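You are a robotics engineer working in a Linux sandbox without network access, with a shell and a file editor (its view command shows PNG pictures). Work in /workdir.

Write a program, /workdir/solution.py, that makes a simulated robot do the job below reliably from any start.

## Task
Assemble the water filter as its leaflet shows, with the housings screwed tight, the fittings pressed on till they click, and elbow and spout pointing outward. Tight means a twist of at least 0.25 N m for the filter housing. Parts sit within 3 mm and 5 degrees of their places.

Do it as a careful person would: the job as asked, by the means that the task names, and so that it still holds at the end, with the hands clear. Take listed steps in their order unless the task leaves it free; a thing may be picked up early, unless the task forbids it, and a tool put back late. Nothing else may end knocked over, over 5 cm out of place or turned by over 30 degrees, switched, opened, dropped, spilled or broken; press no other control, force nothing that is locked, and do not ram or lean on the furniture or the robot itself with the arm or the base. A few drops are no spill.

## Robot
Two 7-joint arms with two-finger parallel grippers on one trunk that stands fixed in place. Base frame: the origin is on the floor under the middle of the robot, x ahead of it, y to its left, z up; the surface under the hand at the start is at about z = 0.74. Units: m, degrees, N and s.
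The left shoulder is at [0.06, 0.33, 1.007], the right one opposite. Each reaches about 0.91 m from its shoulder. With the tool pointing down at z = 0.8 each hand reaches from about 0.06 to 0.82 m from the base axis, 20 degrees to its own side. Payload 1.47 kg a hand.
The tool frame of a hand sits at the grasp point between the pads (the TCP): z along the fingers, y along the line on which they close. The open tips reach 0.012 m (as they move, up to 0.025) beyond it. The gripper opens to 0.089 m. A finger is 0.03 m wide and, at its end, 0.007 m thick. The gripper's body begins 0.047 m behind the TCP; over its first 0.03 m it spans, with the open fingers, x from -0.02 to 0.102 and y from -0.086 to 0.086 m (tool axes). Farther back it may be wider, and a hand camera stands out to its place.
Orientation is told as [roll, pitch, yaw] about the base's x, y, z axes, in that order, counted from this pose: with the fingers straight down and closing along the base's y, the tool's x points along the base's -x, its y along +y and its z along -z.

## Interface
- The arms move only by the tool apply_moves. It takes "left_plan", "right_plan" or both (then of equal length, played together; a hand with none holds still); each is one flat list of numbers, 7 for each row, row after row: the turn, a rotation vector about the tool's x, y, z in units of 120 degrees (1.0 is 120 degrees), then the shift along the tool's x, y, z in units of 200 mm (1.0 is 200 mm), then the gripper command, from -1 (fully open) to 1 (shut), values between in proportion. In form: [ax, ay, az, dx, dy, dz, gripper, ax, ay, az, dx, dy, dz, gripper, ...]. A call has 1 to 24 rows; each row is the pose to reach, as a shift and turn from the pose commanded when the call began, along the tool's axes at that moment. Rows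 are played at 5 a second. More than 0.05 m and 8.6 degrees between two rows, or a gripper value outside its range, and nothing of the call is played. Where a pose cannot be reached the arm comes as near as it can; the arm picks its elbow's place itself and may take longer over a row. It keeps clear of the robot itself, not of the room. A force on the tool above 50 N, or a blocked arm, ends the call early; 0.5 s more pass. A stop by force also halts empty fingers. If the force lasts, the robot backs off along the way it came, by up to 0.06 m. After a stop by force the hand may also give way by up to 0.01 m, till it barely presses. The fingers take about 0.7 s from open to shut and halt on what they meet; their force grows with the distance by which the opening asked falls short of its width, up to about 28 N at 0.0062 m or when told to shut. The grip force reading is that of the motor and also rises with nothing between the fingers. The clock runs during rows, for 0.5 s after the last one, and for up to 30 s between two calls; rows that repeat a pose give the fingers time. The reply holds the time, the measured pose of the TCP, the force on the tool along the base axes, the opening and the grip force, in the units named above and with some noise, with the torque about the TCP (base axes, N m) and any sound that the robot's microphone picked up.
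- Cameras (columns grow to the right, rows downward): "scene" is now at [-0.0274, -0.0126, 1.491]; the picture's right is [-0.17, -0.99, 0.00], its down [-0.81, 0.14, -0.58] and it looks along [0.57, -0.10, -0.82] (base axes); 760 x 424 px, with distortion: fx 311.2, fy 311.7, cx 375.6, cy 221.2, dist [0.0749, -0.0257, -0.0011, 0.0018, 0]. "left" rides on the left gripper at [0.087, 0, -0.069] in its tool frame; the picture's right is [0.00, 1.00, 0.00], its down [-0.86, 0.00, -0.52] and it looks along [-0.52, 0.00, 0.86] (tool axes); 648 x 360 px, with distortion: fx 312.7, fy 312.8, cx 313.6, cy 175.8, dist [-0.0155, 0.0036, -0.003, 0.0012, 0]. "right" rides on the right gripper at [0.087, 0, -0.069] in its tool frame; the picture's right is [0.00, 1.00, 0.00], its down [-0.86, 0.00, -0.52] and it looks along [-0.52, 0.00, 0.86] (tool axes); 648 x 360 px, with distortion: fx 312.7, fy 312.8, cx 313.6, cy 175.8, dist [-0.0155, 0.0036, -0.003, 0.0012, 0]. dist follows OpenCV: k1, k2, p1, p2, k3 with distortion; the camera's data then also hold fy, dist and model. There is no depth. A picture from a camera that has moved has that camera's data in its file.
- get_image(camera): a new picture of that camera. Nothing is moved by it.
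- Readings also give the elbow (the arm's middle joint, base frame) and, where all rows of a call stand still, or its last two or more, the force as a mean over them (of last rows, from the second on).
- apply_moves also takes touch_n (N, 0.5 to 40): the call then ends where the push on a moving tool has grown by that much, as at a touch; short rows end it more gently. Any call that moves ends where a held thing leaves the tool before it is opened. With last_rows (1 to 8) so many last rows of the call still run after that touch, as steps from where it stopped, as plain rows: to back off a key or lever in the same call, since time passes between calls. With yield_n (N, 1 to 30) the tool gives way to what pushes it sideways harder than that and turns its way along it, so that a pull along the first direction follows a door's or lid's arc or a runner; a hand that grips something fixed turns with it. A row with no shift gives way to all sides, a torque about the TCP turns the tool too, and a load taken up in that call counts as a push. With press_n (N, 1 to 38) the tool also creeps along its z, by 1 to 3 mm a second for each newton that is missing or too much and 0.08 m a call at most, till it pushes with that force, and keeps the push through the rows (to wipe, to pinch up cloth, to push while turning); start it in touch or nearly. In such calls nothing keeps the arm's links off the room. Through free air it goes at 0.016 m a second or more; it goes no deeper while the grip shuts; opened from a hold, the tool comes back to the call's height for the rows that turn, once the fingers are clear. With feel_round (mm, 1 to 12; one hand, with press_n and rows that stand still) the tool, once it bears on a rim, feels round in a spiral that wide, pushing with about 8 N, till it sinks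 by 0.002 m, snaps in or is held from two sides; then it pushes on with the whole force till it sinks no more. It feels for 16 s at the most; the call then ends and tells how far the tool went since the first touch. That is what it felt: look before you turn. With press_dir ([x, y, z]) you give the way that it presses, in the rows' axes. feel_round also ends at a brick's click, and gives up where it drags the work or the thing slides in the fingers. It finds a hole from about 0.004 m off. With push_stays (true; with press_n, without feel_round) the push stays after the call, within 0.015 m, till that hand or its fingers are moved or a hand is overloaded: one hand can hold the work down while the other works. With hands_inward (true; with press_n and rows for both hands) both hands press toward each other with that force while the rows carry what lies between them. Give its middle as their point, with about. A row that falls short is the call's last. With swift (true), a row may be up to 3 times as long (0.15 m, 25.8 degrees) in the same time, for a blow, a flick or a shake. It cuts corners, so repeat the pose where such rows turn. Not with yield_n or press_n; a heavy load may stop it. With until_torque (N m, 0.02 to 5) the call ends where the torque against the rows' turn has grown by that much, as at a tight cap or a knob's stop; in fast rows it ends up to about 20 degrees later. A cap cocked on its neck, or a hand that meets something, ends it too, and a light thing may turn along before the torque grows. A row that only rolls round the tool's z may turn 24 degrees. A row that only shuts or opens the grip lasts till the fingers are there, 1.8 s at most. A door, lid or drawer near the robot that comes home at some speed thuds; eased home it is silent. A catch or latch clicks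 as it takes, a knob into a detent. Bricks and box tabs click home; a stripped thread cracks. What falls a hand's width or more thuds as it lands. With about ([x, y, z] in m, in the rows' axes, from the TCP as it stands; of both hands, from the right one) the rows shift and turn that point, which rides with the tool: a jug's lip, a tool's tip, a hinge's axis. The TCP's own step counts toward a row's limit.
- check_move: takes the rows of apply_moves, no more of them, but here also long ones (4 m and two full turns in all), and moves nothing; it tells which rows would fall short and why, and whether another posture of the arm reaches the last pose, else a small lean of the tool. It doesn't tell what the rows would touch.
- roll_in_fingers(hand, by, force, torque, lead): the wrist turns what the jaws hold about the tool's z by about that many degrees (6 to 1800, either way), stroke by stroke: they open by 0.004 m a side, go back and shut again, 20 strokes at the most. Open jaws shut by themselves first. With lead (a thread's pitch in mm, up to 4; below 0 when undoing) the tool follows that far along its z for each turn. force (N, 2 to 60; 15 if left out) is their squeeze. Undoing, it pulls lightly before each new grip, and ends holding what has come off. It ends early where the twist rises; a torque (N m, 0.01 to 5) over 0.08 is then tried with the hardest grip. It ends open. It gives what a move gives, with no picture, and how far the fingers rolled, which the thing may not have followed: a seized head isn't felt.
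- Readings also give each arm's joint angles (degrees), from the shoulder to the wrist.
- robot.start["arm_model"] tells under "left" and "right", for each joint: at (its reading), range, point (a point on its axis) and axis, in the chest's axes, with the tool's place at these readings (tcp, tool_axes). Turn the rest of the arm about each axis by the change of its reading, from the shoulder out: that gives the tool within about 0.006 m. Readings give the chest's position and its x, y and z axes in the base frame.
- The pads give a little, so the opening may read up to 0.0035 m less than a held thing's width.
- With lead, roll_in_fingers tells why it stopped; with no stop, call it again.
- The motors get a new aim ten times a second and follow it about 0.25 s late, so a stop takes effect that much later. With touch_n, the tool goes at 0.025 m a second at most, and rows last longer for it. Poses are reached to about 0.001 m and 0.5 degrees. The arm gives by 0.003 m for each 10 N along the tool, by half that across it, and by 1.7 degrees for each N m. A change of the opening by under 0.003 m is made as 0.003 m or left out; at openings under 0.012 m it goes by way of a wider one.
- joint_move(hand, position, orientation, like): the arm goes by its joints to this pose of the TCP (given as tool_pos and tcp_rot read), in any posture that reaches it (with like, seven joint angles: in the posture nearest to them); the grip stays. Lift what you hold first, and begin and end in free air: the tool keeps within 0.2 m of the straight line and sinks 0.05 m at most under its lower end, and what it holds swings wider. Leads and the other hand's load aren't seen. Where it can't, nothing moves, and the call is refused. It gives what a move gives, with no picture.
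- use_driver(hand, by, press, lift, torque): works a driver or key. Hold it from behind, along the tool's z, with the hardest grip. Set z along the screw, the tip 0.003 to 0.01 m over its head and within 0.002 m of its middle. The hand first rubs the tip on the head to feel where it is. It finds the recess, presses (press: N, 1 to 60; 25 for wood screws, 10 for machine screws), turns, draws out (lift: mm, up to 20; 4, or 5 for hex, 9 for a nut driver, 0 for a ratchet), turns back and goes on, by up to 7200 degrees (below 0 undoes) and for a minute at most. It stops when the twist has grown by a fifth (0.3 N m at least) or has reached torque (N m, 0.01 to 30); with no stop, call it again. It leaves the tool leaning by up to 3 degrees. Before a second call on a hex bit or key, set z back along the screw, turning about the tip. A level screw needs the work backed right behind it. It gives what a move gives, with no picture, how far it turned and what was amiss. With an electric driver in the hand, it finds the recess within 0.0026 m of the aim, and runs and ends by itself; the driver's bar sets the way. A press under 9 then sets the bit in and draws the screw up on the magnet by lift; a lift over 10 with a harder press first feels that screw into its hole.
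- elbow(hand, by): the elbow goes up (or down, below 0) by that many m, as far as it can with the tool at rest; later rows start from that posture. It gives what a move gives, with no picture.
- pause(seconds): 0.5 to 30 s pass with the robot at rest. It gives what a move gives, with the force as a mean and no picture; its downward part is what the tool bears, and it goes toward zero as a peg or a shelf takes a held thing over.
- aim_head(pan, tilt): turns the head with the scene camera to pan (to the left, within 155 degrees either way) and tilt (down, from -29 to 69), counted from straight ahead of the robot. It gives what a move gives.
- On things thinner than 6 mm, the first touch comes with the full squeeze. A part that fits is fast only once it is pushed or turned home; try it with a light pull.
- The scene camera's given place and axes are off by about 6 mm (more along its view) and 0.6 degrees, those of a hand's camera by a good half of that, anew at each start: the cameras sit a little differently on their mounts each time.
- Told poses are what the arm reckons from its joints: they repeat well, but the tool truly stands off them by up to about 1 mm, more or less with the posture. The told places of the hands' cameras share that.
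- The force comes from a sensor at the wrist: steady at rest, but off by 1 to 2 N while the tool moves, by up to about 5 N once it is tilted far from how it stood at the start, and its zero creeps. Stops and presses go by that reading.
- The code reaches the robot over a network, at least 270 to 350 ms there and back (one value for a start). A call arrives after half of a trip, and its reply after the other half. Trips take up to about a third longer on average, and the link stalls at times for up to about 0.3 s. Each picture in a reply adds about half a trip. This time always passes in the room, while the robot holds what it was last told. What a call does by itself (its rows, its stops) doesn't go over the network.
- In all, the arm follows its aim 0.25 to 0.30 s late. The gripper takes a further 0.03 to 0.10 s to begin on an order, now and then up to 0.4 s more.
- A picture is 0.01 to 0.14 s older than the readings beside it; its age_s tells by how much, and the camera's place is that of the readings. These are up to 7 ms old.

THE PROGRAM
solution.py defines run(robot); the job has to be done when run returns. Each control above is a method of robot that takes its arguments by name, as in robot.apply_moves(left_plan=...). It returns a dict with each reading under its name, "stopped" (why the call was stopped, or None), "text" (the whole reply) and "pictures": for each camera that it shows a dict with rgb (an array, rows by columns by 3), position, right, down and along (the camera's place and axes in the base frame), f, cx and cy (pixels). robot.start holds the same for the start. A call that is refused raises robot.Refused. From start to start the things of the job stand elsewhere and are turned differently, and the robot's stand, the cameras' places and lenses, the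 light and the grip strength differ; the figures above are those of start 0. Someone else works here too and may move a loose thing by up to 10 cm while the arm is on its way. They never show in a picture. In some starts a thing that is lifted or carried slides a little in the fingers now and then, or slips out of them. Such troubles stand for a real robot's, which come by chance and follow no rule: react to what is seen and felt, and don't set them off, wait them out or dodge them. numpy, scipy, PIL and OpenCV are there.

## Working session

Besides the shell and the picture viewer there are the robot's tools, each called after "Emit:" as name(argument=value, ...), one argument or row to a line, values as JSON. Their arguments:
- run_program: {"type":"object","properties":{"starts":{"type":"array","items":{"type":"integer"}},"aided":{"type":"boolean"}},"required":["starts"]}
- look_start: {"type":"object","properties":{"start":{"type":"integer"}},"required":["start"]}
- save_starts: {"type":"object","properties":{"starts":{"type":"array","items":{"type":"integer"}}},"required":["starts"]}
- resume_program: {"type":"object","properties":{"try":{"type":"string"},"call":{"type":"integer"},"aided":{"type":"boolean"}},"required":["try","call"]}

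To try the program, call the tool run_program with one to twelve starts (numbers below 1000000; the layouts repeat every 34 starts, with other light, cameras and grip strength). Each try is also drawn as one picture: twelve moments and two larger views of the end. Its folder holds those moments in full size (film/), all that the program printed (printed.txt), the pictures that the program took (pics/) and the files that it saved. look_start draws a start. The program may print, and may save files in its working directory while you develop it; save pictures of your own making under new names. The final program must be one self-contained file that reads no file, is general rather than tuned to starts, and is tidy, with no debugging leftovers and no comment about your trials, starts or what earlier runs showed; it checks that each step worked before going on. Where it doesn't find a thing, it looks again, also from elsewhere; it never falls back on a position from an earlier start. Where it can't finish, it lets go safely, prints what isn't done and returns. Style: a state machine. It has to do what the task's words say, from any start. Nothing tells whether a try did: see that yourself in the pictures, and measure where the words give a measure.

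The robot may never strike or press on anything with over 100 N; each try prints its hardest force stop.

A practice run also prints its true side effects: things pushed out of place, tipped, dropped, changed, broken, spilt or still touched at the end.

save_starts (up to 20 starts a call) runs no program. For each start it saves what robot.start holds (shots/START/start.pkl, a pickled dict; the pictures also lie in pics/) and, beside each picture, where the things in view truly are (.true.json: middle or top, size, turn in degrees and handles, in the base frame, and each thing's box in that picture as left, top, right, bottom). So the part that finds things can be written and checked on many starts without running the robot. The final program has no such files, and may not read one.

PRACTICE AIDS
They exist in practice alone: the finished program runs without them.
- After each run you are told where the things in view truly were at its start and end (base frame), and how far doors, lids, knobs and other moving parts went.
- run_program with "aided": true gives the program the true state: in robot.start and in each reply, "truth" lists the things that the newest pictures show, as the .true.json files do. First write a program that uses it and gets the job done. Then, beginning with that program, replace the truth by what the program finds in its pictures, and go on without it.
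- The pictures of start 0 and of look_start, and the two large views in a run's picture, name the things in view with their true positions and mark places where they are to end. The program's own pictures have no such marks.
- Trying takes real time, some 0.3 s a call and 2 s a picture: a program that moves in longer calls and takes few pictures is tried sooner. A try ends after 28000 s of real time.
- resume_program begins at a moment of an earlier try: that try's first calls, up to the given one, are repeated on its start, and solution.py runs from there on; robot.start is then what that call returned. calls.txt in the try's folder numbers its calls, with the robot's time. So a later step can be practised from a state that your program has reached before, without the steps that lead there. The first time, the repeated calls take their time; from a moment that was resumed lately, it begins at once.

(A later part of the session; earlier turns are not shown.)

View /workdir/runs/016_start38/film.png

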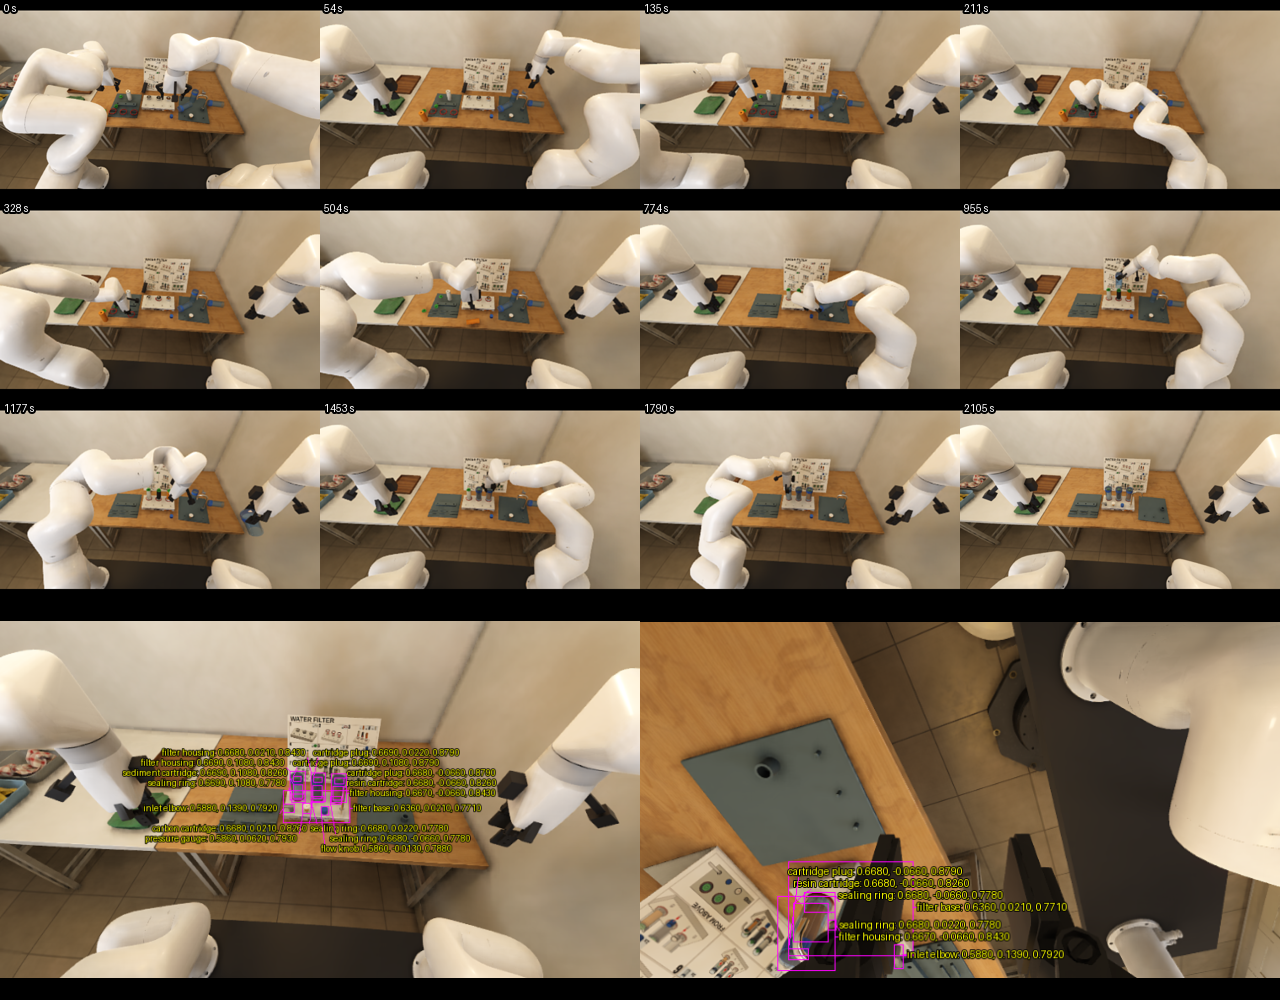

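```bash
cd /workdir; wc runs/016_*/printed.txt; grep -n -i "until_torque" runs/016_start38/printed.txt | cut -c1-230 | head -70
```

```text
  190  1724  8949 runs/016_start31/printed.txt
  280  3119 15802 runs/016_start34/printed.txt
  679  7655 39975 runs/016_start38/printed.txt
  194  1732  9136 runs/016_start43/printed.txt
 1343 14230 73862 total
452:     {'until_torque': 0.15} turned 180 moved [-1.7  4.  -0.8] F [-3.4  2.7  2. ] Tz 0.02 w 56.1
453:     {'until_torque': 0.15} turned 181 moved [-1.   2.8 -0.9] F [ 3.6 -4.8  0.7] Tz 0.03 w 56.1
454:     {'until_torque': 0.15} turned 179 moved [ 1.4 -3.  -1.2] F [-3.6  4.9  4.3] Tz 0.03 w 56.1
455:     {'until_torque': 0.15} turned 180 moved [-1.3  2.5 -1. ] F [ 3.7 -4.8  0.7] Tz 0.05 w 56.1
456:     {'until_torque': 0.15} turned 180 moved [ 1.  -2.8 -1.1] F [-6.4  5.2  2.8] Tz 0.03 w 56.1
457:     {'until_torque': 0.15} turned 180 moved [-1.4  2.5 -1. ] F [ 3.8 -3.4  1.2] Tz 0.05 w 56.1
458:     ! 701 apply_moves {'until_torque': 0.15} ['stopped in row 7 (left hand): the torque grew by the amount asked']
459:     {'until_torque': 0.15} turned 40 moved [-0.7 -0.1 -0.5] F [1.4 0.2 1.7] Tz -0.33 w 55.5
460:     ! 705 apply_moves {'until_torque': 0.45} ['stopped in row 3 (left hand): the torque grew by the amount asked']
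461:     {'until_torque': 0.45} turned 3 moved [ 0.   0.  -0.1] F [2.  0.9 2.8] Tz -0.37 w 55.5
487:     {'until_torque': 0.15} turned 180 moved [ 0.6  0.  -0.8] F [ 0.3 -0.5  0.9] Tz 0.00 w 55.5
488:     {'until_torque': 0.15} turned 180 moved [ 0.9 -0.7 -0.9] F [3.1 2.5 0.8] Tz 0.06 w 55.5
489:     {'until_torque': 0.15} turned 180 moved [-0.8  0.1 -1.1] F [1.5 2.  3.4] Tz 0.07 w 55.5
490:     {'until_torque': 0.15} turned 180 moved [ 0.6 -0.3 -0.8] F [4.6 0.9 0.7] Tz 0.06 w 55.5
491:     {'until_torque': 0.15} turned 180 moved [ 0.3  0.  -1.5] F [-0.3 -0.9  0.9] Tz 0.01 w 55.5
492:     {'until_torque': 0.15} turned 180 moved [ 0.5 -0.2 -1.3] F [0.8 0.  0.4] Tz 0.06 w 55.5
493:     ! 769 apply_moves {'until_torque': 0.15} ['stopped in row 7 (right hand): the torque grew by the amount asked']
494:     {'until_torque': 0.15} turned 39 moved [-0.1 -0.8 -0.2] F [ 1.  -0.2  0.3] Tz -0.20 w 55.5
495:     ! 773 apply_moves {'until_torque': 0.45} ['stopped in row 3 (right hand): the torque grew by the amount asked']
496:     {'until_torque': 0.45} turned 3 moved [0.  0.1 0. ] F [ 1.5 -0.3  0.5] Tz 0.03 w 55.5
544:     {'until_torque': 0.15} turned 180 moved [-0.2  2.1 -1. ] F [-1.5  0.6  1. ] Tz 0.03 w 56.1
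545:     {'until_torque': 0.15} turned 180 moved [ 0.  -2.6 -1. ] F [ 0.7 -2.3  0.9] Tz -0.01 w 56.1
546:     {'until_torque': 0.15} turned 180 moved [ 0.   2.3 -1. ] F [-0.4  2.4  1.1] Tz 0.02 w 56.1
547:     {'until_torque': 0.15} turned 180 moved [ 0.4 -1.4 -1.3] F [-0.8  0.5  2.8] Tz -0.02 w 56.1
548:     {'until_torque': 0.15} turned 180 moved [-0.1  0.4 -1.3] F [ 2.2 -0.4  0.8] Tz -0.01 w 56.1
549:     {'until_torque': 0.15} turned 180 moved [-0.2  0.  -0.9] F [ 0.9 -0.8  0.9] Tz 0.09 w 56.1
550:     ! 865 apply_moves {'until_torque': 0.15} ['stopped in row 3 (left hand): the torque grew by the amount asked']
551:     {'until_torque': 0.15} turned 6 moved [0.  0.5 0. ] F [0.1 1.2 2.7] Tz -0.17 w 55.5
552:     ! 869 apply_moves {'until_torque': 0.45} ['stopped in row 5 (left hand): the torque grew by the amount asked']
553:     {'until_torque': 0.45} turned 7 moved [ 0.   0.  -0.1] F [-1.3  0.8  1.6] Tz -0.23 w 56.1
```

```bash
cd /workdir; for r in 004_start0 005_start0 006_start31 007_start31 008_start31 009_start65 010_start31 011_start31 012_start31 013_start31 014_start65; do echo == $r; grep -n -i -E "torque|Tz|twist" runs/$r/printed.txt | cut -c1-220 | tail -8; done
```

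```text
== 004_start0
5:left_wrist_torque: [0.05, -0.02, 0.0]
13:right_wrist_torque: [0.05, 0.02, 0.0]
33:left_wrist_torque: [0.01, -0.14, 0.02]
42:right_wrist_torque: [0.02, 0.02, 0.0]
== 005_start0
== 006_start31
6:left_wrist_torque: [0.02, 0.01, 0.0]
14:right_wrist_torque: [-1.86, 0.87, 1.02]
== 007_start31
== 008_start31
== 009_start65
7:grip0.04: t28.4 [469.5, 218.2, 774.7] F [-0.0, 0.1, 0.0] Tz 0.0 w 39.1 g 1.2 
8:lift: t29.9 [470.4, 218.2, 778.7] F [-0.1, 0.1, -0.1] Tz 0.0 w 39.6 g 1.8 
9:lift: t32.3 [470.1, 218.3, 804.2] F [0.1, 0.2, -0.3] Tz 0.0 w 38.4 g 0.0 
11:down: t36.0 [447.1, 304.5, 782.0] F [0.4, 0.0, 0.1] Tz -0.01 w 21.6 g 0.0 
12:grip0.0: t37.9 [446.9, 304.6, 782.0] F [0.1, -0.2, 0.1] Tz -0.01 w 9.2 g 28.4 
13:lift: t40.2 [446.9, 305.1, 842.3] F [-0.1, -0.0, -0.1] Tz -0.01 w 9.2 g 27.8 
16:touch: t48.9 [579.1, 92.2, 818.8] F [-0.5, 0.5, 0.5] Tz -0.01 w 9.2 g 27.6 ['stopped in row 1 (left hand): the force on the tool changed by as much as was asked; the commanded pose now li']
18:grip0.016: t51.1 [578.7, 92.0, 819.1] F [-0.2, -0.2, 0.5] Tz -0.01 w 16.3 g 0.2 
== 010_start31
36:right_wrist_torque: [-0.01, -0.01, -0.01]
47:roll: t164.8 [602.1, -82.5, 900.6] F [0.0, 0.3, 0.3] Tz -0.01 w 69.2 g 0.1 ['fingers rolled: 240.0', 'strokes: 3']
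50:right_wrist_torque: [0.01, -0.03, -0.01]
61:roll: t183.5 [599.7, -82.4, 899.2] F [0.2, -0.2, 0.1] Tz -0.01 w 69.2 g 0.0 ['fingers rolled: 240.0', 'strokes: 3']
64:right_wrist_torque: [0.02, -0.05, -0.01]
75:roll: t208.1 [596.8, -84.7, 899.8] F [-0.4, -0.2, 0.1] Tz -0.01 w 69.2 g 0.2 ['fingers rolled: 113.0', 'strokes: 3', 'stopped: the twist at the wrist rose to the torque asked for']
77:right_wrist_torque: [0.07, -0.06, -0.01]
87:stopped: the twist at the wrist rose to the torque asked for
== 011_start31
39:step 786.5: t81.0 [520.7, -29.1, 819.2] F [-4.7, -3.4, 17.8] Tz 0.0 w 27.3 g 27.8 
40:step 786.3: t82.5 [520.9, -28.9, 819.0] F [-5.2, -3.7, 19.4] Tz 0.0 w 27.3 g 28.0 
41:step 786.3: t83.9 [521.3, -28.5, 819.0] F [-5.7, -3.9, 20.9] Tz 0.0 w 27.3 g 28.0 
43:pull 786.3: t85.9 [521.4, -28.5, 819.0] F [-4.1, -2.0, 17.2] Tz 0.0 w 27.3 g 27.6 
44:pull 786.3: t87.4 [521.4, -28.5, 819.0] F [-2.4, -0.7, 13.5] Tz -0.01 w 27.3 g 27.8 
45:pull 786.3: t88.8 [521.3, -28.5, 819.0] F [1.0, 0.8, 9.1] Tz -0.01 w 27.3 g 27.7 
46:pull 786.3: t90.3 [521.4, -28.5, 819.0] F [1.1, 1.7, 6.1] Tz -0.01 w 27.3 g 27.8 
47:grip0.044: t92.2 [521.0, -28.8, 819.0] F [0.1, 0.2, 0.5] Tz -0.01 w 43.7 g 0.1 
== 012_start31
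40:turn 1070: t180.7 [600.6, -82.9, 898.9] F [-2.5, -3.9, 1.3] Tz 0.01 w 55.1 g 28.4 
42:turn 1090: t182.7 [600.4, -82.6, 898.6] F [-5.3, -5.3, 2.0] Tz 0.67 w 55.1 g 27.6 
44:turn 1095: t184.2 [600.6, -82.5, 898.6] F [-4.5, -5.8, 1.9] Tz 0.86 w 55.6 g 28.0 
46:turn 1100: t185.6 [602.2, -82.5, 898.2] F [2.7, -3.0, 0.2] Tz 0.55 w 55.9 g 27.9 
48:turn 1105: t187.1 [602.6, -82.7, 898.2] F [1.8, -4.1, 0.3] Tz 0.53 w 55.9 g 27.8 
50:turn 1110: t188.5 [602.9, -83.1, 898.7] F [1.4, -4.6, 0.6] Tz 0.29 w 55.6 g 27.6 
52:turn 1115: t190.0 [602.7, -83.4, 898.7] F [1.6, -4.7, 0.3] Tz 0.71 w 55.6 g 25.9 
54:turn 1120: t191.5 [601.2, -83.5, 898.6] F [-0.4, -5.3, 1.1] Tz 0.92 w 55.1 g 27.0 
== 013_start31
36:press36 773.9: t109.4 [521.0, -97.4, 905.9] F [-3.2, -5.4, 34.2] Tz -0.01 w 12.0 g 27.9 ['hardest press of base, trunk or arm so far: 62 N']
37:rest: t110.9 [521.0, -97.4, 905.9] F [-3.3, -5.4, 36.2] Tz 0.0 w 12.0 g 27.7 ['hardest press of base, trunk or arm so far: 62 N']
38:grip0.026000000000000002: t113.7 [521.3, -97.2, 909.2] F [-0.1, -0.0, 0.7] Tz -0.01 w 26.0 g 0.1 ['hardest press of base, trunk or arm so far: 62 N']
39:up: t115.1 [517.9, -100.5, 946.2] F [0.2, -0.1, 0.4] Tz -0.01 w 26.0 g 0.2 ['hardest press of base, trunk or arm so far: 62 N']
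41:grip0: t128.4 [602.6, 2.0, 803.4] F [-1.3, -2.7, 1.6] Tz 0.01 w 45.2 g 27.3 ['hardest press of base, trunk or arm so far: 62 N']
42:drag: t130.0 [599.2, -27.1, 803.3] F [-0.5, 9.0, 0.5] Tz -0.35 w 45.2 g 28.4 ['hardest press of base, trunk or arm so far: 62 N']
43:drag: t132.3 [653.2, -49.7, 801.4] F [-9.2, 7.3, 7.1] Tz -0.3 w 46.3 g 27.9 ['hardest press of base, trunk or arm so far: 62 N']
44:grip0.065: t134.2 [653.8, -50.2, 801.3] F [-0.3, 0.1, 0.3] Tz -0.01 w 65.3 g 0.0 ['hardest press of base, trunk or arm so far: 62 N']
== 014_start65
16:lift: t51.2 [549.5, -365.2, 989.5] F [0.0, -0.4, -1.3] Tz -0.01 w 12.0 g 27.9 
18:touch: t59.5 [519.8, -100.6, 923.8] F [-0.3, -0.2, -0.1] Tz 0.0 w 12.0 g 27.6 ['stopped in row 1 (right hand): the force on the tool changed by as much as was asked; the commanded pose now l']
20:feel 777.2: t67.0 [518.3, -102.4, 911.2] F [-0.6, -0.5, 5.9] Tz -0.02 w 12.0 g 28.3 ['the right tool went since the first touch: [-0.0018, -0.0024, -0.0125]', 'stopped in row 4 (right hand): it sank and bears again, o
21:press15 776.6: t69.3 [519.6, -102.2, 910.6] F [-2.1, -2.7, 12.1] Tz 0.01 w 12.0 g 28.3 
22:press19 776.5: t71.5 [519.9, -102.1, 910.5] F [-4.0, -3.8, 17.4] Tz 0.02 w 12.0 g 28.2 
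23:press23 775.5: t73.8 [520.0, -102.4, 909.5] F [-6.2, -4.9, 21.4] Tz 0.05 w 12.0 g 27.6 ['heard: snap']
24:grip0.028: t76.1 [519.9, -102.7, 909.4] F [-0.2, -0.1, -0.3] Tz 0.0 w 28.1 g 0.0 
25:up: t77.6 [517.5, -102.3, 956.7] F [-0.1, -0.3, -0.3] Tz -0.01 w 28.1 g 0.0 
```

```bash
cd /workdir; tail -62 runs/019_start31/solution.py; cat runs/019_start31/printed.txt | cut -c1-200; cat runs/019_start65/printed.txt | cut -c1-200;  cat runs/019_start99/printed.txt | cut -c1-200
```

```text
@_patch(Scene, 'sight_held')
def _(old, scene, view, grip):
    r = old(scene, view, grip); R = grip[:3, :3]
    print('     held sup %.2f' % LAST['support'], 'tool', LAST['shift'] @ R, rotation_vector(LAST['after'] @ inverse(LAST['before'])) @ R, 'log', view.number, _true(scene.held)); return r
@_patch(Scene, 'find')
def _(old, scene, kind, views):
    r = old(scene, kind, views)
    if not r or DEV['snaps'][-1][0] != 'survey': print('     find', kind, r, scene.bodies[-1].centre if r else scene.hints[kind], _true(scene.bodies[-1]) if r else '')
    return r
@_patch(Arm, 'follow')
def _(old, arm, poses, **o):
    p = arm.pose; r = old(arm, poses, **o)
    if 'until_torque' in o or 'press_n' in o: print('     %s' % {k: v for k, v in o.items() if k != 'press_dir'}, 'turned %.0f' % (90 - heading(arm.pose @ inverse(p) @ turn(Z, 90))), 'moved', arm.pose[:3, 3] - p[:3, 3], 'F', arm.force, 'Tz %.2f' % arm.torque[2], 'w %.1f' % arm.width)
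    return r
@_patch(Planner, 'route')
def _(old, planner, goal, spheres, room):
    r = old(planner, goal, spheres, room)
    if r is None or len(r) > 1: print('     route room', room, None if r is None else len(r))
    return r
def run(robot):
    t0 = time.time(); spy = Spy(robot)
    try:
        if 'RESUME' in globals():
            name, data = RESUME; job = unsnap(zlib.decompress(base64.b64decode(data)), spy); DEV['calls'] = RESUME_CALL
            for arm in job.arms:
                if arm.side + '_tcp_rot' in robot.start: arm.read(robot.start)
        else:
            name, job = 'survey', Job(spy)
            job.lenses = {k: {a: b for a, b in p.items() if a != 'rgb'} for k, p in robot.start['pictures'].items()}
            for v, a in zip(job.views, job.arms): v.number, v.side = 0, a.side
        if 'TWEAK' in globals(): TWEAK(job)
        job.run(getattr(job, name))
    except Exception: traceback.print_exc(file=sys.stdout)
    finally:
        pickle.dump(DEV, open('dev.pkl', 'wb')); print('real %.0f s, sim %.0f s' % (time.time() - t0, DEV['t']), DEV['log'][-1][2].get('hardest press of base, trunk or arm so far') if isinstance(DEV['log'][-1][2], dict) else '')

def run(robot):
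    spy=Spy(robot); job=Job(spy); a=job.arms[0]
    def say(t): print(t,a.pose[:3,3],a.force,'w%.1f'%(a.width))
    def shot(n):
        cv2.imwrite(n+'.png',a.look().rgb[:,:,::-1])
        r=[t for t in DEV['truth'] if 'ring' in t['name'] and norm(1000*np.array(t['centre'])-a.pose[:3,3])<130]
        t=min(r,key=lambda t:norm(1000*np.array(t['centre'])-a.pose[:3,3])); print('   ',t['centre'],t['tilt'],t['yaw'],'in tool',point_of(inverse(a.pose),1000*np.array(t['centre']))); return t
    a.other.swing_to(a.other.parked)
    for k,(y,lean,off,cy) in enumerate(((218,0,2.5,92),(305,10,-2.5,5),(392,18,0,-82))):
      try:
        G=shift(-18.35)@turn(Y,-lean)@turn(Z,90)@TOOL_DOWN@shift(y=0,z=-tip_depth(9))
        G=G@shift(y=4.6*np.sign(-G[0,1]))
        T=shift(470,y,756)@G; S=shift(602+off,cy,776)@turn(Z,-25)@G
        a.set_opening(22); a.swing_to(a.posture(backed(T,60))); a.feel(backed(T,-3),3); say('down'); print('   depth',(inverse(T)@a.pose)[:3,3])
        a.set_opening(0); a.rest(); say('shut')
        a.move(raised(T,70)); say('up'); shot('r%d_0'%k)
        for _ in range(2): a.swing_to(a.posture(raised(T,150)@turn(Z,40))); a.swing_to(a.posture(raised(S,80)))
        a.move(raised(S,30));say('swung'); shot('r%d_1'%k)
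        a.feel(S,3,1.6); say('on'); a.set_opening(18); a.move(backed(S,80)); t=shot('r%d_2'%k)
        if t['tilt']>5:
            c=1000*np.array(t['centre']); az=-25+(180 if off>0 else 0)
            H=shift(602,cy,796)@turn(Z,az)@shift(30)@turn(Z,90 if off>0 else -90)@TOOL_DOWN@shift(z=-tip_depth(0))
            a.set_opening(0); a.move(raised(H,40)); a.feel(raised(H,-2),2); say('tamp1'); H=shift(*(point_of(turn(Z,az),(3,0,0))))@H
            a.feel(raised(H,-13),5); say('tamp2'); a.move(raised(H,60)); shot('r%d_3'%k)
      except Mishap as e: print(e); a.move(raised(a.pose,50))
    pickle.dump(DEV, open('dev.pkl', 'wb'))
     ! 4 apply_moves {'touch_n': 3} ['stopped in row 16 (left hand): the force on the tool changed by as much as was asked']
down [447.3 217.3 781.5] [ 0.  -0.1  0.2] w21.6
   depth [ 0.7 -0.2  0.1]
shut [447.1 217.3 781.6] [-0.1 -0.1  0.1] w9.1
up [446.9 218.5 851.2] [-0.1 -0.2 -0.3] w9.1
    [0.47, 0.218, 0.828] 1 -92.0 in tool [  0.5 -23.   22.8]
swung [584.  102.2 831.9] [ 0.2  0.  -0.1] w9.1
    [0.605, 0.092, 0.809] 1 -117.0 in tool [  0.3 -23.4  23. ]
     ! 17 apply_moves {'touch_n': 3} ['stopped in row 10 (left hand): the force on the tool changed by as much as was asked']
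on [583.8 101.9 820. ] [-0.1  0.3  0.3] w9.1
    [0.604, 0.092, 0.79] 24 -118.0 in tool [ -0.3 -22.1  91.3]
     ! 25 apply_moves {'touch_n': 2} ['stopped in row 11 (left hand): the force on the tool changed by as much as was asked']
tamp1 [574.8 104.2 824.8] [-0.4  0.  -0.1] w0.0
     ! 26 apply_moves {'touch_n': 5} ['stopped in row 4 (left hand): the force on the tool changed by as much as was asked']
tamp2 [573.1 106.8 816.2] [-0.2  0.6  0.4] w0.0
    [0.605, 0.091, 0.791] 26 -116.0 in tool [ 1.9 34.7 89.9]
     ! 32 apply_moves {'touch_n': 3} ['stopped in row 11 (left hand): the force on the tool changed by as much as was asked']
down [439.9 304.7 801.2] [ 0.1 -0.1  0.1] w22.1
   depth [  0.3  -0.9 -20.9]
shut [439.9 304.7 801.2] [-0.   0.  -0.2] w0.0
up [442.8 305.3 849.2] [-0.1  0.1 -0.2] w0.0
    [0.47, 0.305, 0.758] 0 -90.0 in tool [ -0.1 -10.8  94.8]
swung [575.   15.2 830.7] [-0.1  0.1 -0.3] w0.0
    [0.605, 0.091, 0.791] 26 -116.0 in tool [-81.2  11.7  38.2]
     ! 45 apply_moves {'touch_n': 3} ['stopped in row 10 (left hand): the force on the tool changed by as much as was asked']
on [574.7  15.4 817.9] [-0.1  0.1  0.2] w0.0
    [0.605, 0.091, 0.791] 26 -116.0 in tool [-79.9   5.5  88.8]
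     ! 52 apply_moves {} ['left hand out of reach, approached as far as the arm can: row 2 (row 2: joint 7 at its end (1 is at the shoulder); short by 0.004 m and 6.0 degrees)']
     ! 53 apply_moves {'touch_n': 2} ['left hand out of reach, approached as far as the arm can: row 1 (row 1: joint 7 at its end (1 is at the shoulder); short by 0.005 m and 5.0 degrees)']
tamp1 [608.2   3.4 866.4] [-0.1  0.3 -0.2] w0.0
     ! 54 apply_moves {'touch_n': 5} ['left hand out of reach, approached as far as the arm can: row 2 (row 2: joint 7 at its end (1 is at the shoulder); short by 0.006 m and 5.0 degrees)']
tamp2 [607.9   4.1 865.5] [ 0.   0.3 -0.3] w0.0
     ! 55 apply_moves {} ['left hand out of reach, approached as far as the arm can: row 1 (row 1: joint 7 at its end (1 is at the shoulder); short by 0.003 m and 5.0 degrees)']
    [0.605, 0.091, 0.791] 26 -116.0 in tool [81.6 44.4 67.2]
     ! 60 apply_moves {'touch_n': 3} ['stopped in row 17 (left hand): the force on the tool changed by as much as was asked']
down [440.8 392.5 777.2] [-0.4  0.1  0.4] w22.1
   depth [-0.5 -0.8  2.1]
shut [441.2 391.9 778.4] [1.  1.3 2.2] w9.6
up [438.5 392.3 847.4] [-0.4  0.  -0.4] w9.6
    [0.468, 0.392, 0.828] 1 -90.0 in tool [  0.1 -21.9  27.3]
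swung [574.1 -69.  829.4] [-0.4  0.  -0.4] w9.6
    [0.6, -0.082, 0.81] 1 -114.0 in tool [  0.8 -21.9  27.3]
     ! 73 apply_moves {'touch_n': 3} ['stopped in row 10 (left hand): the force on the tool changed by as much as was asked']
on [574.5 -69.5 816.4] [-0.1 -0.1  0. ] w9.6
    [0.602, -0.082, 0.788] 12 -113.0 in tool [  0.4 -26.1 100. ]
tamp1 [629.6 -93.5 819.3] [-0.2  0.   0.2] w0.0
     ! 82 apply_moves {'touch_n': 5} ['stopped in row 6 (left hand): the force on the tool changed by as much as was asked']
tamp2 [631.3 -96.  811.2] [0.  0.5 1.3] w0.0
    [0.602, -0.082, 0.787] 9 -112.0 in tool [ -0.9 -32.8  93.9]
     ! 4 apply_moves {'touch_n': 3} ['stopped in row 17 (left hand): the force on the tool changed by as much as was asked']
down [447.3 218.1 781.2] [-0.1  0.2  0.5] w21.6
   depth [-0.1 -0.2  0.4]
shut [447.3 218.2 781.2] [ 0.   0.2 -0. ] w9.2
up [446.5 217.6 852.2] [ 0.3  0.  -0.4] w9.2
    [0.47, 0.217, 0.83] 2 -91.0 in tool [  0.4 -23.5  21.7]
swung [583.5 101.6 832.2] [ 0.2  0.3 -0.2] w9.2
    [0.605, 0.091, 0.81] 2 -115.0 in tool [  0.7 -23.9  22.3]
     ! 17 apply_moves {'touch_n': 3} ['stopped in row 11 (left hand): the force on the tool changed by as much as was asked']
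on [584.2 101.6 819.2] [0.3 0.2 0.3] w9.2
    [0.604, 0.092, 0.79] 23 -115.0 in tool [ -0.4 -22.5  91.4]
     ! 25 apply_moves {'touch_n': 2} ['stopped in row 10 (left hand): the force on the tool changed by as much as was asked']
tamp1 [575.2 104.2 825.6] [0.  0.2 0. ] w0.0
     ! 26 apply_moves {'touch_n': 5} ['stopped in row 3 (left hand): the force on the tool changed by as much as was asked']
tamp2 [573.9 104.5 822.5] [-1.7  0.1  1.4] w0.0
    [0.604, 0.092, 0.791] 26 -112.0 in tool [ 1.  34.4 89.2]
     ! 32 apply_moves {'touch_n': 3} ['stopped in row 11 (left hand): the force on the tool changed by as much as was asked']
down [440.1 305.2 801. ] [0.  0.2 0.4] w22.1
   depth [ -0.2  -1.  -20.7]
shut [439.9 305.2 801.1] [ 0.1  0.3 -0.4] w0.0
up [442.4 305.2 850.8] [ 0.4  0.2 -0.4] w0.0
    [0.47, 0.305, 0.758] 0 -90.0 in tool [ -0.  -11.   95.8]
swung [574.4  16.5 830.8] [ 0.4 -0.1 -0.1] w0.0
    [0.604, 0.092, 0.791] 26 -112.0 in tool [-81.1  11.8  38.4]
     ! 45 apply_moves {'touch_n': 3} ['stopped in row 11 (left hand): the force on the tool changed by as much as was asked']
on [574.2  16.7 817.3] [0.4 0.  0.1] w0.0
    [0.604, 0.092, 0.791] 26 -112.0 in tool [-79.6   7.5  89.1]
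     ! 52 apply_moves {} ['left hand out of reach, approached as far as the arm can: row 2 (row 2: joint 7 at its end (1 is at the shoulder); short by 0.002 m and 6.0 degrees)']
     ! 53 apply_moves {'touch_n': 2} ['left hand out of reach, approached as far as the arm can: row 1 (row 1: joint 7 at its end (1 is at the shoulder); short by 0.005 m and 5.0 degrees)']
tamp1 [608.3   2.6 866.3] [ 1.  -0.1  0.1] w0.0
     ! 54 apply_moves {'touch_n': 5} ['left hand out of reach, approached as far as the arm can: row 2 (row 2: joint 7 at its end (1 is at the shoulder); short by 0.006 m and 5.0 degrees)']
tamp2 [606.9   1.8 865. ] [ 0.2  0.  -0.2] w0.0
     ! 55 apply_moves {} ['left hand out of reach, approached as far as the arm can: row 1 (row 1: joint 7 at its end (1 is at the shoulder); short by 0.003 m and 5.0 degrees)']
    [0.604, 0.092, 0.791] 26 -112.0 in tool [84.7 45.6 66.4]
     ! 60 apply_moves {'touch_n': 3} ['stopped in row 16 (left hand): the force on the tool changed by as much as was asked']
down [439.6 392.6 776.8] [0.1 0.2 0.6] w22.1
   depth [-0.6  0.4  2.1]
shut [440.8 392.1 778. ] [1.8 0.1 2.1] w9.7
up [438.8 392.3 848.6] [0.3 0.3 0. ] w9.7
    [0.468, 0.392, 0.831] 4 -90.0 in tool [  0.3 -22.4  25.4]
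swung [574.1 -69.1 828.4] [ 0.2  0.4 -0.4] w9.7
    [0.601, -0.082, 0.811] 4 -114.0 in tool [  0.5 -23.   25.8]
     ! 73 apply_moves {'touch_n': 3} ['stopped in row 11 (left hand): the force on the tool changed by as much as was asked']
on [574.2 -69.3 815.9] [0.4 0.2 0.2] w9.7
    [0.602, -0.082, 0.789] 14 -114.0 in tool [ -0.7 -26.2  98.3]
tamp1 [629.3 -95.6 819.6] [ 0.2  0.  -0.3] w0.0
     ! 82 apply_moves {'touch_n': 5} ['stopped in row 5 (left hand): the force on the tool changed by as much as was asked']
tamp2 [631.5 -96.1 815.4] [ 2.3 -0.2  0.4] w0.0
    [0.602, -0.082, 0.789] 16 -114.0 in tool [ -0.9 -31.3  91.5]
     ! 4 apply_moves {'touch_n': 3} ['stopped in row 16 (left hand): the force on the tool changed by as much as was asked']
down [448.1 217.7 780.5] [0.7 0.6 0.1] w22.1
   depth [ 0.3 -1.1  1.1]
shut [447.6 217.5 781.2] [0.1 0.1 0.7] w9.2
up [447.2 218.5 850.9] [ 0.2  0.1 -0.2] w9.2
    [0.471, 0.218, 0.829] 2 -93.0 in tool [  0.5 -23.8  21.9]
swung [583.2 101.3 830.2] [-0.2 -0.1  0. ] w9.2
    [0.604, 0.09, 0.808] 2 -118.0 in tool [  1.4 -23.5  22.4]
     ! 17 apply_moves {'touch_n': 3} ['stopped in row 10 (left hand): the force on the tool changed by as much as was asked']
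on [583.7 101.8 819.4] [-0.1 -0.1  0.2] w9.2
    [0.604, 0.091, 0.791] 26 -120.0 in tool [  1.1 -22.8  90.2]
tamp1 [574.5 105.  819.3] [ 0.1  0.2 -0.2] w0.0
     ! 26 apply_moves {'touch_n': 5} ['stopped in row 5 (left hand): the force on the tool changed by as much as was asked']
tamp2 [574.  106.  815.2] [0.1 0.  0.4] w0.0
    [0.605, 0.09, 0.791] 26 -118.0 in tool [-0.7 36.1 89.9]
     ! 32 apply_moves {'touch_n': 3} ['stopped in row 11 (left hand): the force on the tool changed by as much as was asked']
down [439.  304.7 801.2] [0.2 0.1 0.3] w22.1
   depth [  0.3   0.  -21.1]
shut [439.  304.7 801.3] [-0.1 -0.1 -0.3] w0.0
up [442.5 305.5 850.2] [ 0.   0.  -0.3] w0.0
    [0.47, 0.305, 0.758] 0 -90.0 in tool [  0.5 -11.5  95.2]
swung [574.9  15.4 830.7] [-0.2  0.2 -0.2] w0.0
    [0.605, 0.09, 0.791] 26 -118.0 in tool [-80.4  11.2  38.2]
     ! 45 apply_moves {'touch_n': 3} ['stopped in row 10 (left hand): the force on the tool changed by as much as was asked']
on [574.3  15.8 817.2] [ 0.2  0.  -0.1] w0.0
    [0.605, 0.09, 0.791] 26 -118.0 in tool [-79.2   4.9  88.7]
     ! 52 apply_moves {} ['left hand out of reach, approached as far as the arm can: row 2 (row 2: joint 7 at its end (1 is at the shoulder); short by 0.002 m and 6.0 degrees)']
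     ! 53 apply_moves {'touch_n': 2} ['left hand out of reach, approached as far as the arm can: row 1 (row 1: joint 7 at its end (1 is at the shoulder); short by 0.005 m and 5.0 degrees)']
tamp1 [608.3   1.9 866.9] [-0.2  0.  -0.4] w0.0
     ! 54 apply_moves {'touch_n': 5} ['left hand out of reach, approached as far as the arm can: row 2 (row 2: joint 7 at its end (1 is at the shoulder); short by 0.006 m and 5.0 degrees)']
tamp2 [608.3   1.7 866.7] [ 0.1  0.2 -0.2] w0.0
     ! 55 apply_moves {} ['left hand out of reach, approached as far as the arm can: row 1 (row 1: joint 7 at its end (1 is at the shoulder); short by 0.003 m and 5.0 degrees)']
    [0.605, 0.09, 0.791] 26 -118.0 in tool [82.4 44.7 68.5]
     ! 59 joint_move {'hand': 'left'} ['heard: thud, thud']
     ! 60 apply_moves {'touch_n': 3} ['stopped in row 17 (left hand): the force on the tool changed by as much as was asked']
down [439.8 392.1 776.8] [-0.1  0.1  0.2] w22.1
   depth [-0.1  0.2  2.2]
shut [440.3 391.7 777.6] [ 1.4 -0.1  1.9] w10.1
up [438.7 392.6 847.7] [-0.2  0.2 -0.9] w9.7
    [0.469, 0.392, 0.83] 1 -92.0 in tool [  0.6 -23.5  26.5]
swung [573.7 -69.2 828.4] [-0.2  0.4 -0.4] w9.7
    [0.6, -0.083, 0.81] 1 -116.0 in tool [  1.4 -22.4  26.7]
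     ! 73 apply_moves {'touch_n': 3} ['stopped in row 11 (left hand): the force on the tool changed by as much as was asked']
on [574.3 -69.1 815.7] [0.1 0.3 0. ] w9.7
    [0.602, -0.082, 0.79] 16 -116.0 in tool [  0.  -25.8  98.2]
tamp1 [629.4 -94.5 819.4] [0.2 0.  0.4] w0.0
     ! 82 apply_moves {'touch_n': 5} ['stopped in row 5 (left hand): the force on the tool changed by as much as was asked']
tamp2 [631.6 -95.  815.4] [ 2.6 -0.1  0.5] w0.0
    [0.602, -0.082, 0.789] 15 -116.0 in tool [  0.1 -31.3  91.9]
```

```bash
cd /workdir; sed -n 1,135p runs/016_start38/printed.txt | cut -c1-190
```

```text
     0 s call 0 snap 0 survey 
     find elbow False [array([ 814.9, -412.6,  749.7]), array([502.7, 406.6, 750.7]), array([502. , 407.7, 753.2])] 
     cpu 42 s
    59 s call 32 snap 1 decide 
    59 s call 32 snap 2 hunt missing ['elbow']
     route room 35 2
     route room 35 2
     find elbow True [ 815.2 -412.8  750.2] truth-est [-0.2 -0.2 -1.2] tilt 90/92
   110 s call 43 snap 3 decide 
== left ring step 1 cost 2.6 lean 0/0 w9 at [520.1 216.7 759.8] tilt 0
   110 s call 43 snap 4 reach 
     confirm ring True sup 0.94 match 0.96 [-0.   0.3  0.1] [-0.5 -1.  -0. ] truth-est [-0.   1.  -1.9] tilt 0/1
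   121 s call 48 snap 5 grasp 
     ! 52 apply_moves {'touch_n': 20} ['stopped in row 4 (left hand): the held thing left the tool']
While in 'grasp': the held thing left the tool
   129 s call 52 snap 6 recover 
   133 s call 54 snap 7 decide 
   133 s call 54 snap 8 hunt missing ['ring']
     find ring True [509.3 225.5 758. ] truth-est [-0.3  1.5 -1. ] tilt 13/167
   146 s call 63 snap 9 decide 
== left ring step 1 cost 2.6 lean 0/0 w9 at [519.8 303.5 759.6] tilt 180
   146 s call 63 snap 10 reach 
     confirm ring True sup 0.89 match 0.94 [ 0.1 -0.1  0.4] [ 0.6  0.9 -0. ] truth-est [ 0.   1.6 -2. ] tilt 0/179
   153 s call 67 snap 11 grasp 
   164 s call 71 snap 12 carry  w 9.6
     route room 35 2
   169 s call 73 snap 13 align 
     held sup 0.68 tool [ 0.6  1.1 -1. ] [-0.5 -1.7 -0.2] log 75 truth-est [-0.5  1.6 -1.7] tilt 2/178
     base sup 0.57 [-0.2 -0.9 -0.8] [-0.04, 0.01, -0.01]
     held sup 0.77 tool [-0.2  0.2  0.1] [-0.1 -0.6  0. ] log 79 truth-est [-0.3  1.8 -2. ] tilt 1/179
     base sup 0.58 [ 0.2  0.2 -0.4] [-0.22, 0.1, 0.15]
   178 s call 80 snap 14 insert 
     ! 82 apply_moves {'touch_n': 4} ['stopped in row 9 (left hand): the force on the tool changed by as much as was asked']
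   182 s call 82 snap 15 release height 18.9 F [0.4 0.  0.5] w 9.6
   186 s call 84 snap 16 check 
     base sup 0.59 [-0.2  0.2 -0.7] [-0.03, 0.08, -0.11]
     confirm ring True sup 0.83 match 0.26 [0.3 0.6 0.9] [ 0.6 -0.7 -0. ] truth-est [ 0.4  1.7 -1.6] tilt 0/1
   187 s call 86 snap 17 decide 
== right ring step 2 cost 3.8 lean 13/0 w9 at [509.3 225.5 758. ] tilt 167
   187 s call 86 snap 18 reach 
     route room 35 2
     confirm ring True sup 0.92 match 0.95 [-0.6  1.6  0. ] [0.9 0.4 0.1] truth-est [ 0.3 -0.1 -1.1] tilt 13/168
   199 s call 92 snap 19 grasp 
While in 'grasp': the fingers closed to 0 mm on the ring
   207 s call 96 snap 20 recover 
   211 s call 98 snap 21 decide 
== right ring step 2 cost 3.8 lean 12/0 w9 at [508.7 227.1 758.1] tilt 168
   211 s call 98 snap 22 reach 
     confirm ring True sup 0.94 match 0.96 [-5.8 -0.2 -1.2] [-0.6  1.4 -0.3] truth-est [ 0.1 -0.9 -0.9] tilt 11/169
While in 'reach': things near the ring are not where they were
   218 s call 101 snap 23 recover 
   221 s call 102 snap 24 decide 
== right ring step 2 cost 3.4 lean 11/0 w9 at [502.9 226.9 756.9] tilt 169
   221 s call 102 snap 25 reach 
     confirm ring True sup 0.94 match 0.96 [ 0.2 -0.3  0.2] [-0.3 -0.3 -0. ] truth-est [-0.1 -0.5 -1.1] tilt 11/168
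   223 s call 105 snap 26 grasp 
     ! 109 apply_moves {'touch_n': 20} ['stopped in row 5 (right hand): the held thing left the tool']
While in 'grasp': the held thing left the tool
   232 s call 109 snap 27 recover 
   236 s call 111 snap 28 decide 
   236 s call 111 snap 29 hunt missing ['ring']
     route room 35 2
     find ring True [495.4 229.4 755.8] truth-est [-0.4  1.6 -0.8] tilt 9/172
   255 s call 122 snap 30 decide 
== left ring step 2 cost 6.3 lean 1/0 w9 at [519.8 390.5 759.5] tilt 179
   255 s call 122 snap 31 reach 
     confirm ring True sup 0.89 match 0.95 [-0.1  0.1  0.2] [-0.6  1.8  0. ] truth-est [ 0.3  1.5 -1.7] tilt 0/178
   262 s call 126 snap 32 grasp 
     ! 130 apply_moves {'touch_n': 20} ['stopped in row 2 (left hand): the held thing left the tool']
While in 'grasp': the held thing left the tool
   271 s call 130 snap 33 recover 
   275 s call 132 snap 34 decide 
   275 s call 132 snap 35 hunt missing ['ring']
     find ring True [520.6 387.1 758.7] truth-est [ 0.4  1.9 -0.7] tilt 0/0
   287 s call 141 snap 36 decide 
== left ring step 2 cost 6.9 lean 8/0 w9 at [495.4 229.4 755.8] tilt 172
   287 s call 141 snap 37 reach 
     confirm ring True sup 0.92 match 0.96 [0.2 0.1 0.1] [-1.1 -1.5  0.1] truth-est [-0.6  1.4 -1. ] tilt 9/170
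   295 s call 145 snap 38 grasp 
     ! 149 apply_moves {'touch_n': 20} ['stopped in row 4 (left hand): the held thing left the tool']
While in 'grasp': the held thing left the tool
   304 s call 149 snap 39 recover 
   308 s call 151 snap 40 decide 
   308 s call 151 snap 41 hunt missing ['ring']
     find ring True [499.7 233.5 755.7] truth-est [ 0.3  1.5 -0.7] tilt 9/9
   322 s call 160 snap 42 decide 
== left ring step 2 cost 6.4 lean 9/0 w9 at [499.7 233.5 755.7] tilt 9
   322 s call 160 snap 43 reach 
     confirm ring True sup 0.91 match 0.95 [-0.4  0.4  0.1] [ 1.6 -0.3  0.1] truth-est [ 0.7  1.2 -0.8] tilt 9/7
   329 s call 164 snap 44 grasp 
   341 s call 168 snap 45 carry  w 9.3
     route room 35 2
   345 s call 170 snap 46 align 
     held sup 0.86 tool [ 0.4 -0.5 -0.3] [0.2 0.1 0.1] log 172 truth-est [ 0.2  0.6 -0.9] tilt 1/0
     base sup 0.66 [ 0.2  0.5 -0.6] [0.11, -0.01, -0.09]
     held sup 0.83 tool [-0.   0.   0.2] [-0.   0.1 -0. ] log 176 truth-est [ 0.7  0.6 -1.3] tilt 1/0
     base sup 0.68 [ 0.1  0.3 -0.6] [0.23, -0.01, -0.02]
   354 s call 177 snap 47 insert 
     ! 179 apply_moves {'touch_n': 4} ['stopped in row 9 (left hand): the force on the tool changed by as much as was asked']
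   358 s call 179 snap 48 release height 17.6 F [-0.   0.1  0.6] w 9.3
   361 s call 181 snap 49 check 
     base sup 0.68 [ 0.2 -0.4 -0.5] [-0.05, -0.0, 0.09]
     confirm ring True sup 0.82 match 0.27 [ 0.4 -0.3  0.4] [ 0.3 -0.4 -0. ] truth-est [-0.5  1.  -1.1] tilt 0/1
   362 s call 183 snap 50 decide 
== left ring step 0 cost 3.2 lean 0/0 w9 at [520.6 387.1 758.7] tilt 0
   362 s call 183 snap 51 reach 
     route room 35 2
     confirm ring True sup 0.73 match 0.98 [-0.5  0.3  0. ] [ 0.  -0.  -0.5] truth-est [ 0.9  1.6 -0.7] tilt 0/0
   371 s call 188 snap 52 grasp 
   382 s call 192 snap 53 carry  w 9.9
     route room 35 2
   386 s call 194 snap 54 align 
     held sup 0.62 tool [-0.2  1.  -1.8] [-0.7 -4.7 -0.1] log 196 truth-est [ 0.2  0.7 -1.1] tilt 5/5
     base sup 0.51 [-0.6 -0.8 -0.6] [0.02, 0.03, -0.17]
     held sup 0.71 tool [ 0.2  0.5 -1. ] [-0.5 -0.8 -0.1] log 199 truth-est [ 0.9  1.5 -1.2] tilt 4/1
     base sup 0.50 [-0.3  0.2 -0.6] [-0.06, 0.02, 0.31]
     held sup 0.74 tool [ 0.2 -0.2  0.2] [-0.1  0.4 -0.1] log 203 truth-est [ 0.1  1.7 -1.8] tilt 4/1
     base sup 0.53 [ 0.1 -0.  -1. ] [-0.1, 0.01, -0.11]
   399 s call 204 snap 55 insert 
     ! 206 apply_moves {'touch_n': 4} ['stopped in row 7 (left hand): the force on the tool changed by as much as was asked']
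   402 s call 206 snap 56 release height 21.9 F [-0.1 -0.1  0.2] w 9.9
   405 s call 208 snap 57 check 
     base sup 0.63 [ 0.2  0.2 -0.7] [-0.01, 0.04, 0.01]
     confirm ring True sup 0.82 match 0.23 [1.1 0.2 0.2] [ 0.9  5.  -0. ] truth-est [ 0.   1.  -0.9] tilt 0/5
While in 'check': the ring is not seen at its seat
   407 s call 210 snap 58 recover 
   410 s call 211 snap 59 decide 
   410 s call 211 snap 60 hunt missing ['ring']
     find ring True [669.8 107.  778.7] truth-est [ 0.2  1.  -0.7] tilt 0/0
   424 s call 220 snap 61 decide 
== left carbon step 4 cost 5.5 lean 14/60 w38 at [799.  163.5 788. ] tilt 134
   424 s call 220 snap 62 reach 
     confirm carbon True sup 0.89 match 0.82 [-0.7 -0.3 -0.1] [-0.2 -0.5  0.1] truth-est [ 0.7  1.8 -0.9] tilt 46/134
   435 s call 224 snap 63 grasp 
   446 s call 228 snap 64 carry  w 38.1
```

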